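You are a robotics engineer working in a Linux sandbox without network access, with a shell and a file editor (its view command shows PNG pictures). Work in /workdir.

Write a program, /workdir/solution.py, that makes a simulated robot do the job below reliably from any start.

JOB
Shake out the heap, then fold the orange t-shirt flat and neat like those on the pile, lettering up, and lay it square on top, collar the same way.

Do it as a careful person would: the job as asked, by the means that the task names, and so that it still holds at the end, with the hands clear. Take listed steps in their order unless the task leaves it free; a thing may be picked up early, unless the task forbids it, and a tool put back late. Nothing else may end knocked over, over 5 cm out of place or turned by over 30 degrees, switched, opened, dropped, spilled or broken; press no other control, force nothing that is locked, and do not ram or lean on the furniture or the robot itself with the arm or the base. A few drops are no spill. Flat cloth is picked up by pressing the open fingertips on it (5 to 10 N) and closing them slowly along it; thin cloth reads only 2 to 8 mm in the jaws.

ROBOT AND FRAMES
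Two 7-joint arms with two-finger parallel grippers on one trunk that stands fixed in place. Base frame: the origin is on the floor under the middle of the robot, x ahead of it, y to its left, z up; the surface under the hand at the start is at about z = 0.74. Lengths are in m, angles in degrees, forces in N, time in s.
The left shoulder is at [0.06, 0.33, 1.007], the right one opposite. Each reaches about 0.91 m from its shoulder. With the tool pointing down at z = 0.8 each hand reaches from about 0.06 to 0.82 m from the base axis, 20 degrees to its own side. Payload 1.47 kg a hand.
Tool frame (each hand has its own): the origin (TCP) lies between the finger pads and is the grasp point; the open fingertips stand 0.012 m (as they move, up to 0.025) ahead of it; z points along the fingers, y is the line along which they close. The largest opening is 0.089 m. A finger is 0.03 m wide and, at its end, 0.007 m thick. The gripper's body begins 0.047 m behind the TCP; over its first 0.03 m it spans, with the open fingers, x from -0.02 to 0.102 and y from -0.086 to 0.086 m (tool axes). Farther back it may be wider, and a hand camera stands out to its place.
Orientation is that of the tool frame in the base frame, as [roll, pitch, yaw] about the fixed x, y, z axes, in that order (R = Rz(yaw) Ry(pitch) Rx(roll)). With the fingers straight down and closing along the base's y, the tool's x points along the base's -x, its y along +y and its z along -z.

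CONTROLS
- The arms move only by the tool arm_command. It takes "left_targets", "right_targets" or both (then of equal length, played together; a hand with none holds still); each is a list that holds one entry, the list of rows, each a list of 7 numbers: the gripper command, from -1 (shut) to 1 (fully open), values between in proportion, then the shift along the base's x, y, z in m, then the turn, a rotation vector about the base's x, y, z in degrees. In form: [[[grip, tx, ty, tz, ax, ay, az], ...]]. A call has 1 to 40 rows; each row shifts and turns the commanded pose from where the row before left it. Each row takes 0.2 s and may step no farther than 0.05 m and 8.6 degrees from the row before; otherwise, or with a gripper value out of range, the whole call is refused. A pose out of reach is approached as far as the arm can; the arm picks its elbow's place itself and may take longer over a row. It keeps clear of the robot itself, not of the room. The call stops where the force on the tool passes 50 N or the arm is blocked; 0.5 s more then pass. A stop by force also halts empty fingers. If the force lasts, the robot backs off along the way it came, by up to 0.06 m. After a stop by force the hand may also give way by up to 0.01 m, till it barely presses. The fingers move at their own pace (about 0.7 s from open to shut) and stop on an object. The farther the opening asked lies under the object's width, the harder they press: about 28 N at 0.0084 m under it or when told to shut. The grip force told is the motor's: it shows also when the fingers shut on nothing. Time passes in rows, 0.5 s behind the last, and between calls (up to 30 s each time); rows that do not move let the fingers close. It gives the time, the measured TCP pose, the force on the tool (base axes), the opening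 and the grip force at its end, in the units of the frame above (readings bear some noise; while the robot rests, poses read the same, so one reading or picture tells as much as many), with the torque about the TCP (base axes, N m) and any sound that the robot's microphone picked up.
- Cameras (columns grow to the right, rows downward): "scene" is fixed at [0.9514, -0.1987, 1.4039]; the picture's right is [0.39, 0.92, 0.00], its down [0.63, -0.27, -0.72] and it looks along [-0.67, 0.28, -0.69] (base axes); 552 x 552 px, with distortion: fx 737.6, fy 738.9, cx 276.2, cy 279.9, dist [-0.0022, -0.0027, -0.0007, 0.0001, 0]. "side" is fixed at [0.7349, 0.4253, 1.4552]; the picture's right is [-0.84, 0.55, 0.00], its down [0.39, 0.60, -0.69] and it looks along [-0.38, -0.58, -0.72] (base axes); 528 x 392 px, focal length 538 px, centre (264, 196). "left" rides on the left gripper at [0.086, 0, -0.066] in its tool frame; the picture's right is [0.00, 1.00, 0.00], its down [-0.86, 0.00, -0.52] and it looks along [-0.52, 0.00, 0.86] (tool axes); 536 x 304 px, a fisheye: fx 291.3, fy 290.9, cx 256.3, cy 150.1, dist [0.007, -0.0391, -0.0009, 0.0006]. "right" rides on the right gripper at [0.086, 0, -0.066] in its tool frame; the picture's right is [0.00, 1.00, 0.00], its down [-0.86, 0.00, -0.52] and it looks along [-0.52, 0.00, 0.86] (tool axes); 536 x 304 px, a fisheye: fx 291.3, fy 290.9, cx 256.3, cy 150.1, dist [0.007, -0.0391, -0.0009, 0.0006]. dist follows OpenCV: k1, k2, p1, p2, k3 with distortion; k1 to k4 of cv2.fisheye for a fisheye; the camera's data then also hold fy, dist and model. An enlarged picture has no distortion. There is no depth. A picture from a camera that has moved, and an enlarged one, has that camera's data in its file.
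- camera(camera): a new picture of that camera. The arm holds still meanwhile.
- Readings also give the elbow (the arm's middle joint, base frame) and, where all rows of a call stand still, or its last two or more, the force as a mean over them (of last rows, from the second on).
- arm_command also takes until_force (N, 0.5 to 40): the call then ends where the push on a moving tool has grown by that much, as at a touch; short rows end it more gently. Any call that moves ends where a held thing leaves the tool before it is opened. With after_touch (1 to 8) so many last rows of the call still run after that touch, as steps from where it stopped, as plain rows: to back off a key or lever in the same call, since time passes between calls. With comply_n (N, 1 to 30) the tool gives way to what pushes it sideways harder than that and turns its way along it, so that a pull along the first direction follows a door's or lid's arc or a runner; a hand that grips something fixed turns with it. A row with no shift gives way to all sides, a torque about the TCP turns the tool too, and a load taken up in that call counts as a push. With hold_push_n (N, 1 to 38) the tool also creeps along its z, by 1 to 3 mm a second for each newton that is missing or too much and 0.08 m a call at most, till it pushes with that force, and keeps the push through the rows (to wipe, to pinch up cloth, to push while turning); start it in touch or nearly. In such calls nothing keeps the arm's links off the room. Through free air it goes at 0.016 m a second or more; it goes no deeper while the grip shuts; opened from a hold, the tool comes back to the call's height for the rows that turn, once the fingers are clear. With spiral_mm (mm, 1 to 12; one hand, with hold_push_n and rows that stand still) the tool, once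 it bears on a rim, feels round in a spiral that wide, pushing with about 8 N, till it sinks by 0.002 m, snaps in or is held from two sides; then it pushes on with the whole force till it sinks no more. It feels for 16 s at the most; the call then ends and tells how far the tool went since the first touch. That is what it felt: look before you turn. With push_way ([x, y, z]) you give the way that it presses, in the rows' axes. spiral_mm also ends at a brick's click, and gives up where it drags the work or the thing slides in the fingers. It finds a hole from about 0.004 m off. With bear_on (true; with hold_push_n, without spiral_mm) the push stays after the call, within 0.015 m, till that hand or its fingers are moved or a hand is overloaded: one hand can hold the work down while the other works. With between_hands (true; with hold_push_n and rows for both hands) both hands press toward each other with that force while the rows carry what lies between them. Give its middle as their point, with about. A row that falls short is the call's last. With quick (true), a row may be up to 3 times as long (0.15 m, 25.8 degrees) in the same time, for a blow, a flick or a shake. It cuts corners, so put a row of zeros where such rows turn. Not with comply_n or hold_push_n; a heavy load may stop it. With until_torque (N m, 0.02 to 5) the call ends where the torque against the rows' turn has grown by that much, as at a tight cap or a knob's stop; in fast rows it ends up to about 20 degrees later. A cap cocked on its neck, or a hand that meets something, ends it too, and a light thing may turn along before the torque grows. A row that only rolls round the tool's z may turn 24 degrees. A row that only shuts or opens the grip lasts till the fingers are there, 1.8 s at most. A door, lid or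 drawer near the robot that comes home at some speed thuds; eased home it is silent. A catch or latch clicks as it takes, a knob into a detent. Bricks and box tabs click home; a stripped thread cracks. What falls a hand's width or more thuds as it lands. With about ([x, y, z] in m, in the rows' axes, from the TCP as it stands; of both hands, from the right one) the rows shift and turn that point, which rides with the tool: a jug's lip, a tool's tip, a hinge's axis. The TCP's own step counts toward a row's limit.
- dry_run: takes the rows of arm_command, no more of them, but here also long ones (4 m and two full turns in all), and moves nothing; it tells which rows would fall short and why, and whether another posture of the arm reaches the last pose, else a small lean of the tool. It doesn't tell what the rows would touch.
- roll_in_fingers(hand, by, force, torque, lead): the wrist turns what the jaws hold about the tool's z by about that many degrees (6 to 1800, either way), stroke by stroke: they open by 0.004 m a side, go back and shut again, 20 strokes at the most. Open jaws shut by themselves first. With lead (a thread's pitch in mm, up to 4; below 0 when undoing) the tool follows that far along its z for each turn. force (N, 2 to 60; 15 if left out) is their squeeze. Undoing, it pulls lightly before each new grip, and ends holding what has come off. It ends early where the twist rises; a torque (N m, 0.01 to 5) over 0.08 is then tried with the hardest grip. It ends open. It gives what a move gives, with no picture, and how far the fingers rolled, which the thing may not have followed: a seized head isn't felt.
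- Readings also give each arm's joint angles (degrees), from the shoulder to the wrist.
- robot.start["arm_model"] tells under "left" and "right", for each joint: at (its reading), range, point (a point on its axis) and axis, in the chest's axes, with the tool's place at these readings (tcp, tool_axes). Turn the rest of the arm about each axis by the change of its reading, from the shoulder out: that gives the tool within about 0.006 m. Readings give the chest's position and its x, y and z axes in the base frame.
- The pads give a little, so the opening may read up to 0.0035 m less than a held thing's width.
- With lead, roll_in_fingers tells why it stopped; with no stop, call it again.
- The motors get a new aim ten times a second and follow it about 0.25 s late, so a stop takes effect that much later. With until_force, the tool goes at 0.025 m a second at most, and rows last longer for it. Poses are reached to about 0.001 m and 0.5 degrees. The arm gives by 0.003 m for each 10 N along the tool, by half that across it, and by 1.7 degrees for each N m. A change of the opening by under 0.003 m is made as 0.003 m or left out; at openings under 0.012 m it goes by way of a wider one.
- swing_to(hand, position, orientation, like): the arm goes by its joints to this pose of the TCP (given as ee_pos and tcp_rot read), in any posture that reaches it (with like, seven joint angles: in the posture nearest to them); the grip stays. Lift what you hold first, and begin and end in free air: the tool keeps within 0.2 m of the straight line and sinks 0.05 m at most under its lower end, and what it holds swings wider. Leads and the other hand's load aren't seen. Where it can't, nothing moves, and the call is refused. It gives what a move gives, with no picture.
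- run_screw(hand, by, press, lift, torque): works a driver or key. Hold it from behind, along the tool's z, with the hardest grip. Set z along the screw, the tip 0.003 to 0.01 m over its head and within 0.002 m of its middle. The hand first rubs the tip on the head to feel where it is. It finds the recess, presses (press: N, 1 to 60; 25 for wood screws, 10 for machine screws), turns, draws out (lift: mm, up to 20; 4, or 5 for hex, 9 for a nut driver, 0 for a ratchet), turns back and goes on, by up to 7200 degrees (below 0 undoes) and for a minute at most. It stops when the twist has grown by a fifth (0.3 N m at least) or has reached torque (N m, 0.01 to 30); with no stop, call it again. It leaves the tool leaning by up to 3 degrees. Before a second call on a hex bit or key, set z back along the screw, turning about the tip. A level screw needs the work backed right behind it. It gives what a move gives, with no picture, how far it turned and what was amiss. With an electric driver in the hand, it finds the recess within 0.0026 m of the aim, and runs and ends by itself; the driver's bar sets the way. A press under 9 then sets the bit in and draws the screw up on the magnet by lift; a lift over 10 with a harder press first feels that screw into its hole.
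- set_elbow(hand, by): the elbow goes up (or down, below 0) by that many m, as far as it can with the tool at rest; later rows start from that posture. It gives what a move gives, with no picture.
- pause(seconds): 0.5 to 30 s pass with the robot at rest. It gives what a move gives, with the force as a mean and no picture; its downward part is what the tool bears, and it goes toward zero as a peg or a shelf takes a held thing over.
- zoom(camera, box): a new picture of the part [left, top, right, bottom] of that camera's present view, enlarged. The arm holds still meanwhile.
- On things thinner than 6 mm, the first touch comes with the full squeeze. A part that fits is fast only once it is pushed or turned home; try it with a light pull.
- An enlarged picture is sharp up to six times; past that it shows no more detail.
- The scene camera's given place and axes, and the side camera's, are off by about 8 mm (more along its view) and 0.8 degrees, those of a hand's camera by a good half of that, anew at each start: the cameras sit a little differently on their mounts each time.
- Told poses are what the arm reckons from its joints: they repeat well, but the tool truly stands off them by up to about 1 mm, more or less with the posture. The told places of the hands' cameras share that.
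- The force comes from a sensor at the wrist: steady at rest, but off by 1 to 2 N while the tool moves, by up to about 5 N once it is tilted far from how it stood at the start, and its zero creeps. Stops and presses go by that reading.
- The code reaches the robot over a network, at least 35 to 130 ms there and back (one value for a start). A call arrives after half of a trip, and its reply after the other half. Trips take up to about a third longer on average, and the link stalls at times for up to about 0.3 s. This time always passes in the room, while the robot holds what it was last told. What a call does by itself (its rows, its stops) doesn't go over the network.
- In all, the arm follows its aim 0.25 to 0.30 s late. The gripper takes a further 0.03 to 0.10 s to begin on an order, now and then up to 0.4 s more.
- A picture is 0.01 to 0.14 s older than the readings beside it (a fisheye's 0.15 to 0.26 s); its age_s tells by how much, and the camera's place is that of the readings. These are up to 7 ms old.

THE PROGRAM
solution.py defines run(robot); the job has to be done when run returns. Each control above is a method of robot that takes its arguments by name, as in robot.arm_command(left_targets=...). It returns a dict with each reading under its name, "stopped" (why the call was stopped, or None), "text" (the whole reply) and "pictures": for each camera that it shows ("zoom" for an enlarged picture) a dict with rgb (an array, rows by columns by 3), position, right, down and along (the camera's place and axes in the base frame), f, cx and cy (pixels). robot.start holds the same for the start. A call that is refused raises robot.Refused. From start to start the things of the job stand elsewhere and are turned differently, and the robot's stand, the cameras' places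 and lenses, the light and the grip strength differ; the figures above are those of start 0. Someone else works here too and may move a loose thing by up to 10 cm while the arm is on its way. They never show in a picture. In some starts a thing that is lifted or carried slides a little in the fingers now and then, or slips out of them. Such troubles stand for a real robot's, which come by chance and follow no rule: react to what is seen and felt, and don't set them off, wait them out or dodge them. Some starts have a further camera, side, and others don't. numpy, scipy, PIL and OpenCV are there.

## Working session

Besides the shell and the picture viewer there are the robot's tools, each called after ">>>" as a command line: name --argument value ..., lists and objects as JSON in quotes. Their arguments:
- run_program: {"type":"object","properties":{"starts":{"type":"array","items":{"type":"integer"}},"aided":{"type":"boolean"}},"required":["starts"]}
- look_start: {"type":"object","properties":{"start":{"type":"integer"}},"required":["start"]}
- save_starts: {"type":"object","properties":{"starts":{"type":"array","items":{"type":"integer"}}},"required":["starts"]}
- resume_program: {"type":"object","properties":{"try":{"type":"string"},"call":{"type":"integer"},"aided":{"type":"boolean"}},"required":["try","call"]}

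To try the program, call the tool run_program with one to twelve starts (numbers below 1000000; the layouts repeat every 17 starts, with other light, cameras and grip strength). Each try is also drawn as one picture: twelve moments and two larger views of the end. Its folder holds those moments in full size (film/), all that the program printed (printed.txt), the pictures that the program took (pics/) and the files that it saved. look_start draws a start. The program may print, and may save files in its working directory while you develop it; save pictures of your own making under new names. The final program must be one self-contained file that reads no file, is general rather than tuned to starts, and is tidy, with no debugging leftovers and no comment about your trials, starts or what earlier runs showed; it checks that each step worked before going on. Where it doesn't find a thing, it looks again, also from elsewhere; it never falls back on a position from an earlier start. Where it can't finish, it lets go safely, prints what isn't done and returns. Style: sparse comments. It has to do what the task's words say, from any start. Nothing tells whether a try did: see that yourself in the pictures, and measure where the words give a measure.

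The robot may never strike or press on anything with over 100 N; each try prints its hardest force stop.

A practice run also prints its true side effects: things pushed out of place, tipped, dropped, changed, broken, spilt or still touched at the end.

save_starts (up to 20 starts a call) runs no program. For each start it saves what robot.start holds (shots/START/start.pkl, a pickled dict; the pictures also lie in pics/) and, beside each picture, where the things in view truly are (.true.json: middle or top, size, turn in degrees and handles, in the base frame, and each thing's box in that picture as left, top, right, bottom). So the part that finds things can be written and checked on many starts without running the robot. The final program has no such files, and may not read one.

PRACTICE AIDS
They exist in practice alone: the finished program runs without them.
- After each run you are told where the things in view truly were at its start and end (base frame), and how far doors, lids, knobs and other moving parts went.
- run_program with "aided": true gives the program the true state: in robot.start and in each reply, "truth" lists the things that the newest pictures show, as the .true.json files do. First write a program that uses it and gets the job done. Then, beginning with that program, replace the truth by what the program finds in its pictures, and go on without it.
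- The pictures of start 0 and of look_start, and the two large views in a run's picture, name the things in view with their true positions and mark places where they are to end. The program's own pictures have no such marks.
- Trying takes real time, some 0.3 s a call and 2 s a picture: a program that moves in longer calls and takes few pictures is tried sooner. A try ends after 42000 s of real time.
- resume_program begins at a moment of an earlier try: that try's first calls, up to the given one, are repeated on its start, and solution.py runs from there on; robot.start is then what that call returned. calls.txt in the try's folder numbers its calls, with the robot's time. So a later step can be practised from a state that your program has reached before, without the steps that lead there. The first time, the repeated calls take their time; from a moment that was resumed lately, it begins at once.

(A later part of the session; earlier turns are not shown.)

```bash
cd /workdir && wc -l src/*.py && cat dev/build.sh && cat src/a_arms.py
```

```text
  271 src/a_arms.py
  348 src/b_eyes.py
  388 src/c_job.py
   65 src/v_b2.py
   32 src/v_ghost.py
   63 src/y_mock.py
  130 src/z_dev.py
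 1297 total
#!/bin/bash
cd /workdir/src; cat a_arms.py b_eyes.py c_job.py "$@" > ../solution.py
"""Shake out a heaped t-shirt, fold it like those on the pile, and lay it on top of them."""
import cv2
import numpy as np
from scipy import ndimage
from scipy.spatial.transform import Rotation

HANDS = ("left", "right")
SIDE = {"left": 1, "right": -1}
OTHER = {"left": "right", "right": "left"}
OPEN, SHUT = 0.089, 0.0
TABLE = 0.74
REACH = 0.625
ELBOW_Y = -0.41
MAST = np.array([-0.09, 0.0])
USUAL = {"left": np.array([35.0, 0, 0, 60, 0, 98, 20]), "right": np.array([41.0, 45, -81, 55, 47, 108, -18])}


class Trouble(Exception):
    """A step did not go as planned."""


def require(good, complaint):
    if not good:
        raise Trouble(complaint)


def norm(v):
    return np.linalg.norm(v, axis=-1)


def unit(v):
    return np.asarray(v, float) / max(norm(v), 1e-9)


def heading(degrees):
    return np.array([np.cos(np.radians(degrees)), np.sin(np.radians(degrees))])


def bearing(v):
    return float(np.degrees(np.arctan2(v[1], v[0])))


def wrap(degrees, period=360.0):
    return (degrees + period / 2) % period - period / 2


def turned(degrees):
    return cv2.Rodrigues(np.radians(np.asarray(degrees, float)))[0]


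def turn_between(a, b):
    return Rotation.from_matrix(b @ a.T).as_rotvec(degrees=True)


def pose(p, yaw, lean=(0, 0), width=np.nan):
    """x, y, z, the fingers' lean toward x and y, the bearing of the camera's side, the opening (nan keeps it)."""
    return np.r_[p, lean, yaw, width]


def rotation(s):
    return turned([s[4], -s[3], 0]) @ turned([0, 0, s[5]]) * [1, -1, -1]


class Chain:
    """One arm's kinematics, to foresee its reach, its joint speeds and where its elbow goes."""

    def __init__(self, model, start):
        chest, frame = np.array(start["chest position"]), np.array(start["chest axes"])
        self.zero, self.limits = np.array(model["at"]), np.array(model["range"])
        self.points, self.tcp = np.array(model["point"]) @ frame + chest, np.array(model["tcp"]) @ frame + chest
        self.axes, self.frame = np.array([unit(v) for v in model["axis"]]) @ frame, (np.array(model["tool_axes"]) @ frame).T
        self.shoulder = self.points[0]

    def forward(self, q):
        r, t, points, axes = np.eye(3), np.zeros(3), [], []
        for point, axis, angle in zip(self.points, self.axes, q - self.zero):
            turn = turned(axis * angle)
            points.append(r @ point + t)
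            axes.append(r @ axis)
            r, t = r @ turn, t + r @ (point - turn @ point)
        return r @ self.tcp + t, r @ self.frame, np.array(points), np.array(axes)

    def linear(self, q, s):
        tcp, frame, points, axes = self.forward(q)
        miss = np.r_[s[:3] - tcp, 0.3 * cv2.Rodrigues(rotation(s) @ frame.T)[0].ravel()]
        return np.vstack([np.cross(axes, tcp - points).T, 0.3 * axes.T]), miss

    def solve(self, q, s, rounds=40):
        for _ in range(rounds):
            jacobian, miss = self.linear(q, s)
            if norm(miss) < 1e-3:
                break
            step = np.degrees(jacobian.T @ np.linalg.solve(jacobian @ jacobian.T + 5e-5 * np.eye(6), miss))
            q = np.clip(q + step * min(1, 7 / abs(step).max()), *self.limits.T)
        return q

    def follow(self, q, path):
        return np.array([q := self.solve(q, s, 8) for s in path])

    def margins(self, q):
        """How far a posture is from the mast, joint limits and straight joints, and the right elbow from the rack, as lengths."""
        points, axes = self.forward(q)[2:]
        angles = np.r_[abs(self.limits.T - q).min(0) - [15, 10, 15, 3, 10, 10, 0], max(q[3] - 42, 0), abs(q[5]) - 10]
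        rack = [(points[3] - 0.12 * axes[3])[1] - ELBOW_Y, 0.003 * (q[1] - 22)] if self.shoulder[1] < 0 else []
        return np.r_[norm(points[3, :2] - MAST) - 0.08, 0.003 * angles, rack]

    def body(self, q):
        """Eight points along the forearm, then three along the hand."""
        tcp, frame, points = self.forward(q)[:3]
        return np.vstack([np.linspace(points[3], points[5], 8), tcp - np.outer([0.1, 0.17, 0.25], frame[:, 2])])

    def swivels(self, q, s):
        """Other postures for the same pose, with the elbow ever further to either side."""
        for way in (1, -1):
            other, last = q, way * np.linalg.svd(self.linear(q, s)[0])[2][-1]
            for _ in range(6):
                idle = np.linalg.svd(self.linear(other, s)[0])[2][-1]
                last = idle * np.sign(idle @ last)
                other = self.solve(other + 21 * last, s)
                yield other

    def leaned(self, s):
        """The pose, leaning outward as far as its reach needs."""
        leans = s[3:5] + np.arange(0, 90, 1.0)[:, None] * unit(s[:2] - self.shoulder[:2])
        tilt = np.radians(norm(leans))
        z = np.c_[np.radians(leans) * np.sinc(tilt / np.pi)[:, None], -np.cos(tilt)]
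        wrist = s[:3] - 0.247 * z - self.shoulder
        stretch = np.hypot((wrist * z).sum(1), norm(np.cross(wrist, z)) - 0.076)
        return np.r_[s[:3], leans[np.argmin(np.maximum(stretch, REACH))], s[5:]]


class Arms:
    """Moves both hands along legs: dicts of poses by hand, with an optional row length (step) and least number of rows."""

    def __init__(self, robot):
        self.robot, self.last = robot, robot.start
        self.chain = {h: Chain(robot.start["arm_model"][h], robot.start) for h in HANDS}
        self.holding, self.at = set(), {h: pose(self.pos(h), 0, width=OPEN) for h in HANDS}
        self.resync()

    def pos(self, h):
        return np.array(self.last[h + "_ee_pos"], float)

    def rot(self, h):
        return Rotation.from_euler("xyz", self.last[h + "_tcp_rot"], degrees=True).as_matrix()

    def width(self, h):
        return self.last[h + "_width"]

    def force(self, h):
        return np.array(self.last[h + "_wrist_force"], float)

    def joints(self, h):
        return np.array(self.last[h + "_joint angles"], float)

    def here(self, h, by=(0, 0, 0), width=np.nan):
        return np.r_[self.pos(h) + by, self.at[h][3:6], width]

    def resync(self):
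        for h in HANDS:
            r = self.rot(h)
            lean = np.degrees(np.arccos(np.clip(-r[2, 2], -1, 1))) * unit(r[:2, 2])
            guess = SIDE[h] * (self.joints(h)[6] - 20)
            yaw = guess + wrap(bearing((turned([-lean[1], lean[0], 0]) @ r)[:2, 0]) - guess)
            self.at[h] = pose(self.pos(h), yaw, lean, self.at[h][6])

    def trace(self, hands, legs):
        """Closely spaced poses of the hands along each leg, and their last goals."""
        at, parts = {h: self.here(h, width=self.at[h][6]) for h in hands}, []
        for leg in legs:
            goal = {h: np.where(np.isnan(leg.get(h, at[h])), at[h], leg.get(h, at[h])) for h in hands}
            n = 2 + int(max(max(norm(way[:3]) / 0.02, abs(way[3:6]).max() / 8) for way in (goal[h] - at[h] for h in hands)))
            parts.append({h: np.array([self.chain[h].leaned(s) for s in np.linspace(at[h], goal[h], n)]) for h in hands})
            at = goal
        return parts, at

    def rows(self, hands, legs, quick):
        """Rows for each hand, slow enough for its joints."""
        longest, sharpest = (0.12, 22.0) if quick else (0.045, 7.5)
        (parts, goals), q, paths = self.trace(hands, legs), {h: self.joints(h) for h in hands}, {h: [] for h in hands}
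        self.at.update(goals)
        for leg, part in zip(legs, parts):
            efforts = []
            for h in hands:
                joints, step = self.chain[h].follow(q[h], part[h]), np.diff(part[h], axis=0)
                q[h] = joints[-1]
                efforts += [norm(step[:, :3]) / leg.get("step", longest), np.hypot(norm(step[:, 3:5]), step[:, 5]) / sharpest,
                            abs(np.diff(joints, axis=0))[:, :4].max(1) / 18, np.full(len(step), leg.get("rows", 0.5) / len(step))]
            total = np.r_[0, np.max(efforts, axis=0).cumsum()]
            marks = np.linspace(0, total[-1], int(np.ceil(total[-1] - 0.02)) + 1)[1:]
            for h in hands:
                poses = np.array([np.interp(marks, total, column) for column in part[h].T]).T
                if not leg.get("ramp"):
                    poses[:, 6] = part[h][-1, 6]
                paths[h] += list(poses)
        rows = {h: [] for h in hands}
        for h in hands:
            p, r = self.pos(h), self.rot(h)
            for s in paths[h]:
                turn = turn_between(r, rotation(s))
                turn *= min(1.0, 1.13 * sharpest / max(norm(turn), 1e-9))
                rows[h].append(np.r_[np.clip(2 * s[6] / OPEN - 1, -1, 1), s[:3] - p, turn].tolist())
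                p, r = s[:3], turned(turn) @ r
        return rows

    def move(self, *legs, guard=True, **options):
        hands = [h for h in HANDS if any(h in leg for leg in legs)]
        options["quick"] = not options
        if guard and options["quick"]:
            self.mind_elbows(legs, len(legs) == 1 and not self.holding)
        rows = self.rows(hands, legs, options["quick"])
        for k in range(0, len(rows[hands[0]]), 40):
            self.last = self.robot.arm_command(**{h + "_targets": [rows[h][k:k + 40]] for h in hands}, **options)
            stopped = self.last["stopped"]
            if stopped and "until_force" in options and "as much as was asked" in stopped:
                return
            if stopped:
                raise Trouble(stopped)
        if any(norm(self.pos(h) - self.at[h][:3]) > 0.03 for h in hands) and "hold_push_n" not in options:
            raise Trouble("a hand fell short of its place")
        if any(self.width(h) < 0.0008 for h in self.holding):
            raise Trouble("the cloth slipped out")

    def gap(self, joints):
        """The least room left between the two arms in a series of postures."""
        left, right = (np.array([self.chain[h].body(q) for q in joints[h]]) for h in HANDS)
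        apart = norm(left[:, :, None] - right[:, None])
        return min(apart[:, :, :8].min() - 0.125, apart.min() - 0.09)

    def mind_elbows(self, legs, shortcut=False):
        """Swing the arms to better postures if these legs would lead them into tight ones; with shortcut, to the first leg's end."""
        parts = self.trace(HANDS, legs)[0]
        paths = {h: np.vstack([parts[0][h][:1]] + [part[h][:0:-3][::-1] for part in parts]) for h in HANDS}
        joints = {h: self.chain[h].follow(self.joints(h), paths[h]) for h in HANDS}
        for h in sorted((h for h in HANDS if any(h in leg for leg in legs)), key=lambda h: -parts[0][h][-1, 0]):
            chain, q = self.chain[h], self.joints(h)

            def cost(own):
                margins = np.r_[np.min([chain.margins(r) for r in own], axis=0), self.gap({**joints, h: own})]
                return norm(np.maximum(0.025 - margins, 0)) + 2e-5 * norm(own[0] - q)

            now = cost(joints[h])
            if now < (0.045 if self.holding else 0.022) or h in self.holding and self.pos(h)[2] < TABLE + 0.15:
                continue
            options = []
            for k in {0, shortcut * len(parts[0][h][:0:-3])}:
                for other in (*chain.swivels(joints[h][k], paths[h][k]), chain.solve(USUAL[h], paths[h][k])):
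                    if self.gap({h: np.linspace(q, other, 8), OTHER[h]: [self.joints(OTHER[h])]}) > 0.09:
                        own = np.vstack([np.tile(other, (k, 1)), chain.follow(other, paths[h][k:])])
                        options.append((cost(own), k, own))
            best, k, own = min(options, key=lambda option: option[0], default=(now, 0, None))
            if best < now - 0.005 and self.swing(h, paths[h][k], own[0]):
                joints[h] = own

    def settle(self, h):
        """Return an arm's elbow to its usual place if it has wandered."""
        s = self.here(h)
        usual = self.chain[h].solve(USUAL[h], s)
        if norm(usual - self.joints(h)) > 25:
            self.swing(h, s, usual)

    def swing(self, h, s, q):
        angles = Rotation.from_matrix(rotation(s)).as_euler("xyz", degrees=True)
        try:
            self.last = self.robot.swing_to(hand=h, position=s[:3].tolist(), orientation=angles.tolist(), like=q.tolist())
        except self.robot.Refused:
            return False
        if self.last["stopped"]:
            raise Trouble(self.last["stopped"])
        self.at[h] = np.r_[s[:6], self.at[h][6]]
        return True
```

```bash
cd /workdir && cat src/b_eyes.py
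```

```text
ORIGIN, CELL, SHAPE = np.array([0.15, -0.45]), 0.002, (450, 600)
GRID = ORIGIN + CELL * np.stack(np.indices(SHAPE), -1)
PILE_TOP = TABLE + 0.04
FOLDED = np.array([0.215, 0.244])

# The flat shirt: u across from its middle, v up from its hem.
HEM, SLEEVE, SHOULDER, NECK = np.array([[0.175, 0], [0.268, 0.345], [0.148, 0.435], [0.055, 0.48]])
HALF = np.array([HEM, [0.172, 0.29], [0.2, 0.258], SLEEVE, SHOULDER, NECK, [0.03, 0.467]])
OUTLINE = np.vstack([HALF, HALF[::-1] * [-1, 1]])
LETTERING = np.array([0, 0.338])
WIDTH = 0.206


def project(pic, points):
    d = np.asarray(points, float) - pic["position"]
    x, y, z = d @ pic["right"], d @ pic["down"], d @ pic["along"]
    if pic.get("model") == "fisheye":
        r = np.hypot(x, y) + 1e-12
        t = np.arctan2(r, z)
        scale, behind = t * np.polyval([*pic["dist"][::-1], 1], t * t) / r, t > 1.2
    else:
        scale, behind = 1 / np.maximum(z, 1e-3), z < 1e-3
    uv = np.stack([pic["f"] * x * scale + pic["cx"], pic.get("fy", pic["f"]) * y * scale + pic["cy"]], -1)
    return np.where(behind[..., None], -1e4, uv)


def lookup(pic, image, points):
    uv = project(pic, points).astype(np.float32)
    return cv2.remap(image, uv[..., 0], uv[..., 1], cv2.INTER_LINEAR)


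def past_fingers(pic):
    """255 where a hand's camera sees past its own open fingers."""
    right, down, along = (np.asarray(pic[k]) for k in ("right", "down", "along"))
    axes = np.array([-0.856 * down - 0.517 * along, right, -0.517 * down + 0.856 * along])
    tcp = pic["position"] - np.array([0.086, 0, -0.066]) @ axes
    image = np.full(pic["rgb"].shape[:2], 255, np.uint8)
    for s in (1, -1):
        box = [[x, s * y, z] for x in (-0.019, 0.018) for z, outer in ((0.016, 0.055), (-0.025, 0.065)) for y in (0.04, outer)]
        cv2.fillConvexPoly(image, cv2.convexHull(project(pic, tcp + np.array(box) @ axes).astype(np.int32)), 0)
    return image


def from_above(pic, z):
    """The picture on the grid at height z, and where it shows anything."""
    points = np.dstack([GRID, np.full(SHAPE, z)])
    both = lookup(pic, np.dstack([pic["rgb"], past_fingers(pic)]), points)
    return both[..., :3], both[..., 3] > 250


def orangeness(rgb):
    f = cv2.GaussianBlur(rgb.astype(np.float32), (0, 0), 0.7) + 6
    return np.log(f[..., 0] / f[..., 2])


def cloth_and_ink(rgb, seen):
    """Orange cloth with its holes filled, and the purple print on it."""
    orange = orangeness(rgb)
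    table = np.percentile(orange[seen], 25)
    cloth = ndimage.binary_opening(ndimage.binary_fill_holes((orange > table + 0.48) & seen), iterations=2)
    inner = ndimage.binary_erosion(cloth, iterations=4)
    if not inner.any():
        return cloth, inner
    blue = rgb[..., 2]
    ink = inner & (orange < np.median(orange[inner]) - 0.28) & (blue < 0.75 * np.median(blue[seen & ~cloth]))
    return cloth, ink


def largest(mask):
    labels, n = ndimage.label(mask)
    return labels == 1 + np.argmax(np.bincount(labels.ravel())[1:]) if n else mask


def sample(image, points):
    cells = np.rint((np.asarray(points) - ORIGIN) / CELL).astype(int)
    within = np.clip(cells, 0, np.array(SHAPE) - 1)
    return image[within[..., 0], within[..., 1]] * (cells == within).all(-1)


def painted(polygon):
    image = np.zeros(SHAPE, np.uint8)
    return cv2.fillPoly(image, [((polygon - ORIGIN) / CELL * 8)[:, ::-1].astype(np.int32)], 1, shift=3) > 0


def rectangle(width, length):
    return np.array([[1, -1], [1, 1], [-1, 1], [-1, -1]]) * [width / 2, length / 2]


def densely(polygon):
    return np.vstack([np.linspace(a, b, int(norm(b - a) / 0.004) + 1, endpoint=False) for a, b in zip(polygon, np.roll(polygon, -1, 0))])


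class Frame:
    """A garment's place: v runs toward its collar, u to the right of that."""

    def __init__(self, origin, angle):
        self.origin, self.angle = np.asarray(origin, float), angle
        self.axes = np.array([heading(angle - 90), heading(angle)])

    def world(self, uv):
        return self.origin + np.asarray(uv) @ self.axes

    def local(self, xy):
        return (xy - self.origin) @ self.axes.T


def match(layers, angles):
    """The frame in which the polygons of (image, polygon) layers cover the most of their images, and how much in m²."""
    cell, size, best = 3 * CELL, 121, (-np.inf, None)
    images = [cv2.resize(image.astype(np.float32), None, fx=1 / 3, fy=1 / 3, interpolation=cv2.INTER_AREA) for image, _ in layers]
    middle = (layers[0][1].max(0) + layers[0][1].min(0)) / 2
    for angle in angles:
        frame, score = Frame([0, 0], angle), 0
        for image, (_, polygon) in zip(images, layers):
            corners = (frame.world(polygon - middle) / cell + size // 2)[:, ::-1]
            kernel = cv2.fillPoly(np.zeros((size, size), np.float32), [(corners * 8).astype(np.int32)], 1, shift=3)
            score = score + cv2.filter2D(image, -1, kernel, borderType=cv2.BORDER_CONSTANT)
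        if score.max() * cell ** 2 > best[0]:
            place = ORIGIN + CELL + cell * np.array(np.unravel_index(score.argmax(), score.shape))
            best = score.max() * cell ** 2, Frame(place - frame.world(middle), angle)
    return best[1], best[0]


def table_edge(rgb, seen, outward, span, reach):
    """The first long straight edge met going outward from the middle, as its distance at the middle of the span and its slope."""
    along, out = np.meshgrid(np.arange(*span, 0.008), np.arange(*reach, CELL), indexing="ij")
    shade, slopes = np.log(cv2.GaussianBlur(rgb, (0, 0), 1) + 8.0), np.arange(-0.14, 0.15, 0.01)
    contrast = []
    for slope in slopes:
        points = (out + slope * (along - along.mean()))[..., None] * outward + along[..., None] * abs(outward[::-1])
        colours, shown = np.stack([sample(shade[..., c], points) for c in range(3)], -1), sample(seen, points)
        steps = np.ma.array(abs(colours[:, 4:] - colours[:, :-4]).sum(-1), mask=~(shown[:, 4:] & shown[:, :-4]))
        contrast.append(np.where(steps.count(0) > len(steps) / 4, np.ma.median(steps, 0).filled(0), 0))
    contrast = np.array(contrast)
    strong = np.flatnonzero(contrast.max(0) > 0.25)
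    if not len(strong):
        return reach[1], 0.0
    near = contrast[:, strong[0]:strong[0] + 7]
    i, j = np.unravel_index(near.argmax(), near.shape)
    return out[0, strong[0] + j + 2], slopes[i]


class Table:
    """The table's near and right edges, and how far each cell lies inside them."""

    def __init__(self, pic):
        rgb, seen = from_above(pic, TABLE)
        near, a = table_edge(rgb, seen, np.array([-1, 0]), (-0.2, 0.2), (-0.38, -0.19))
        right, b = table_edge(rgb, seen, np.array([0, -1]), (0.36, 0.8), (0.16, 0.37))
        self.near, self.right = -near, -right
        self.inset = np.minimum(GRID[..., 0] + near + a * GRID[..., 1], GRID[..., 1] + right + b * (GRID[..., 0] - 0.58))


class Pile:
    """The top shirt of the pile, as a rectangle with its collar ahead; other marks cloth that isn't part of it."""

    def __init__(self, pic, table, other):
        rgb, seen = from_above(pic, PILE_TOP - 0.008)
        seen &= table.inset > 0
        cloth, ink = cloth_and_ink(rgb, seen)
        cloth &= ~other
        signed = (2.0 * cloth - 1) * seen
        frame, score = match([(2 * signed, rectangle(0.205, 0.225)), (-signed, rectangle(0.235, 0.255))], range(-90, 90, 5))
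        own = largest(cloth & painted(frame.world(rectangle(0.24, 0.26))))
        require(score > 0.04 and (ink & own).sum() > 30, "the pile isn't in view")
        (x, y), size, angle = cv2.minAreaRect(GRID[own].astype(np.float32))
        away = [x, y] - GRID[ink & own].mean(0)
        turns = max(range(4), key=lambda k: heading(angle + 90 * k) @ away)
        self.frame = Frame([x, y], wrap(angle + 90 * turns))
        self.width, self.length = size[1 - turns % 2], size[turns % 2]
        self.whole = seen[ndimage.binary_dilation(own, iterations=4)].all()
        self.corners = self.frame.world(rectangle(self.width + 0.016, self.length + 0.016))

    def hides(self, pic):
        """The cells of the table that lie under or behind the pile in this picture."""
        eye = np.asarray(pic["position"])
        behind = eye[:2] + (self.corners - eye[:2]) * (eye[2] - TABLE) / (eye[2] - PILE_TOP)
        return painted(cv2.convexHull(np.vstack([self.corners, behind]).astype(np.float32))[:, 0])

    def faults(self, pic, table):
        """How far a shirt laid on the pile juts out and its print lies off the middle, and by what angle it is turned."""
        rgb, seen = from_above(pic, PILE_TOP + 0.012)
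        cloth, ink = cloth_and_ink(rgb, seen & (table.inset > -0.02))
        uv = self.frame.local(GRID[largest(cloth)])
        letters = self.frame.local(GRID[ink])
        letters = letters[(abs(letters) < [0.13, 0.075]).all(1)]
        require(len(letters) > 120, "the print doesn't show on the pile")
        jut = (np.percentile(abs(uv), 99.9, axis=0) - FOLDED / 2).max()
        off = norm(np.percentile(letters, [1.5, 98.5], axis=0).mean(0) - [0, -0.02])
        return jut, off, abs(wrap(bearing(np.linalg.eigh(np.cov(letters.T))[1][:, 1]), 180))


class View:
    """The shirt on the table, seen from above."""

    def __init__(self, pic, table, pile, within=True):
        rgb, seen = from_above(pic, TABLE + 0.004)
        self.seen = seen & (table.inset > 0.002) & ~pile.hides(pic)
        cloth, ink = cloth_and_ink(rgb, self.seen)
        self.cloth = largest(cloth & within)
        self.ink, self.points = ink & self.cloth, GRID[self.cloth]
        self.area = len(self.points) * CELL ** 2

    def inside(self, point, inset):
        """The place a little way inside the outline near a point, and the outward bearing there."""
        far = norm(self.points - point)
        outward = unit(point - self.points[far < max(0.045, far.min() + 0.02)].mean(0))
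        return point - inset * outward, bearing(outward)

    def rim_near(self, point):
        rim = GRID[self.cloth & ~ndimage.binary_erosion(self.cloth | ~self.seen)]
        return rim[np.argmin(norm(rim - point))]

    def end(self, start, way):
        """Where the cloth ends along a ray from a point on it."""
        line = start + np.arange(0, 0.6, 0.001)[:, None] * unit(way)
        return line[np.argmin(sample(self.cloth, line))]

    def place(self, outline, angles=range(0, 360, 6)):
        """The frame in which an outline best fits the cloth, and the share of the two that coincides."""
        layers = [((2.0 * self.cloth - 1) * self.seen, outline), (3.0 * self.ink, rectangle(0.16, 0.09) + LETTERING)]
        frame = match(layers, angles)[0]
        frame = match(layers, frame.angle + np.arange(-3, 3.1, 1.5))[0]
        shape = painted(frame.world(outline)) & self.seen
        return frame, (shape & self.cloth).sum() / max((shape | self.cloth).sum(), 1)

    def lettering(self, frame):
        """The least and greatest u and v of the print in a frame, or None where it doesn't show."""
        uv = frame.local(GRID[self.ink])
        uv = uv[(abs(uv - LETTERING) < [0.115, 0.075]).all(1)]
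        return np.percentile(uv, [1.5, 98.5], axis=0) if len(uv) > 120 else None

    def sleeve(self, frame, side):
        """How much of a sleeve's place is covered."""
        shape = painted(frame.world(HALF[1:5] * [side, 1])) & self.seen
        return self.cloth[shape].mean() if shape.any() else 0.0


class Flat:
    """The shirt lying across the table with its print up, each side either open or folded under."""

    def __init__(self, view):
        angles = [middle + aside for middle in (90, -90) for aside in range(-15, 16, 6)]
        fits = [view.place(np.clip(OUTLINE, [low, 0], [high, 1]), angles) for low in (-1, -WIDTH / 2) for high in (1, WIDTH / 2)]
        self.view, (self.frame, overlap) = view, max(fits, key=lambda fit: fit[1])
        self.letters = view.lettering(self.frame)
        require(overlap > 0.75 and self.letters is not None, "the shirt doesn't lie flat with its print up")
        self.open = {side: view.sleeve(self.frame, side) > 0.5 for side in (1, -1)}

    def edge(self, side):
        """One side's edge as a line u(v); an open side's ends below its sleeve."""
        v = np.arange(0.05, 0.22 if self.open[side] else 0.41, 0.01)
        u = np.array([self.frame.local(self.view.end(self.frame.world([0, k]), side * self.frame.axes[0]))[0] for k in v])
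        line = np.poly1d(np.polyfit(v, u, 1))
        require(np.percentile(abs(u - line(v)), 90) < 0.011, "an edge isn't straight")
        return line

    def fold(self, side):
        """Where a side's fold belongs: its u at the hem and at the shoulder."""
        edge, top = self.edge(side), self.letters[(side + 1) // 2, 0] + side * (WIDTH / 2 - 0.0715)
        if self.open[side]:
            return np.array([edge(0.03) - side * (HEM[0] - WIDTH / 2), top])
        return edge(np.array([0.03, 0.43])) - side * 0.016

    def second_fold(self, side):
        """Where an open side's fold belongs, going by the other side's, if that one is true."""
        require(self.open[side] and not self.open[-side], "the first fold didn't hold")
        own = self.edge(-side)(np.array([0.03, 0.43])) + side * WIDTH
        require((abs(own - self.fold(side)) < [0.028, 0.02]).all(), "the first fold is out of place")
        return own

    def ends(self, fold):
        """Where a fold's line meets the hem and the shoulder."""
        a, b = self.frame.world([[fold[0], 0.03], [fold[1], 0.43]])
        ends = np.array([self.view.end((a + b) / 2, a - b), self.view.end((a + b) / 2, b - a)])
        require(abs(norm(ends[0] - ends[1]) - 0.456) < 0.035 and abs(fold[0] - fold[1]) < 0.05, "the shirt isn't smooth")
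        return ends

    def middle(self):
        """The frame at the middle of the strip, if both sides are folded true."""
        require(not any(self.open.values()), "a sleeve sticks out")
        right, left = self.edge(1), self.edge(-1)
        require(abs((right + left)(0.37) / 2 - self.letters[:, 0].mean()) < 0.016, "the print isn't in the middle")
        require((abs((right - left)([0.03, 0.43]) - WIDTH - 0.003) < 0.022).all(), "the strip's width is off")
        a, b = self.frame.world([[(right + left)(v) / 2, v] for v in (0, 0.48)])
        frame = Frame(a, bearing(b - a))
        u, v = frame.local(self.view.points).T
        hem, top = np.percentile(v, [0.5, 99.7])
        require(abs(top - hem - 0.47) < 0.025 and np.percentile(abs(u), 99.8) < WIDTH / 2 + 0.022, "something sticks out")
        return Frame(frame.world([0, (hem + top) / 2 + 0.003]), frame.angle)


def camera_offset(pic, tcp, axes):
    """How far a hand camera misplaces things below it, told by where it sees the other hand's open fingertips."""
    ahead, misses = unit(axes[:2, 2]), []
    across = np.array([-ahead[1], ahead[0]])
    a, b = np.meshgrid(np.arange(-0.03, 0.03, 0.0005), np.arange(-0.03, 0.03, 0.0005), indexing="ij")
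    for side in (1, -1):
        tip = tcp + axes @ [-0.015, side * (OPEN / 2 + 0.0035), 0.012]
        shifts = a[..., None] * ahead + b[..., None] * across
        red = lookup(pic, pic["rgb"], tip + np.dstack([shifts, 0 * a]))[..., 0]
        dark = largest(red < (np.percentile(red, 3) + np.median(red[-20:])) / 2)
        end = dark & (a > a[dark].max(initial=-1) - 0.003)
        if not end.any() or a[end].max() > 0.025 or np.ptp(b[end]) > 0.02:
            return None
        misses.append(a[end].max() * ahead + b[end].mean() * across)
    return np.mean(misses, 0) if norm(misses[0] - misses[1]) < 0.008 else None


class Doubled:
    """The shirt as it lies doubled along a line between two far points of its outline, after being laid down by them."""

    def __init__(self, view, middle):
        bins, self.middle, self.miss = np.arange(-0.21, 0.215, 0.01), middle, np.inf
        shown = self.profile(view.points[:, 1] - middle[1], middle[0] - view.points[:, 0], bins)
        ends = [HALF[2], SLEEVE, (SLEEVE + SHOULDER) / 2, SHOULDER, (SHOULDER + NECK) / 2, NECK]
        for held in [(HEM * [-1, 1], end) for end in ends] + [(SLEEVE * [-1, 1], SLEEVE)]:
            for turn in (90, -90):
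                line = Frame((held[0] + held[1]) / 2, bearing(held[1] - held[0]) + turn)
                along, out = line.local(densely(OUTLINE)).T
                for shift in np.arange(-0.04, 0.041, 0.01):
                    gap = shown - self.profile(along + shift, abs(out), bins)
                    for slope in (-0.12, -0.06, 0, 0.06, 0.12):
                        lag = np.clip(np.median(gap - slope * bins), -0.07, 0.03)
                        miss = np.minimum(abs(gap - slope * bins - lag), 0.04).mean() + 0.03 * abs(shift) + 0.01 * abs(slope)
                        if miss < self.miss:
                            self.miss, self.held, self.line, self.fit = miss, held, line, (shift, slope, lag)

    @staticmethod
    def profile(along, out, bins):
        near = abs(along[:, None] - bins) < 0.006
        return np.where(near, out[:, None], 0).max(0, initial=0)

    def flap(self, uv):
        return np.sign(self.line.local(uv)[1])

    def world(self, uv, flap=None):
        """Where a point of the shirt lies, or would lie if the given flap went on flat."""
        (along, out), (shift, slope, lag) = self.line.local(uv), self.fit
        out *= flap or self.flap(uv)
        return self.middle + [-out - lag - slope * (along + shift), along + shift - slope * out]

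    def exposed(self, uv):
        along, out = self.line.local(densely(OUTLINE)).T
        own = self.line.local(uv)
        return abs(own[1]) > self.profile(along, -self.flap(uv) * out, own[0] + np.array([-0.015, 0, 0.015])).max() + 0.02
```

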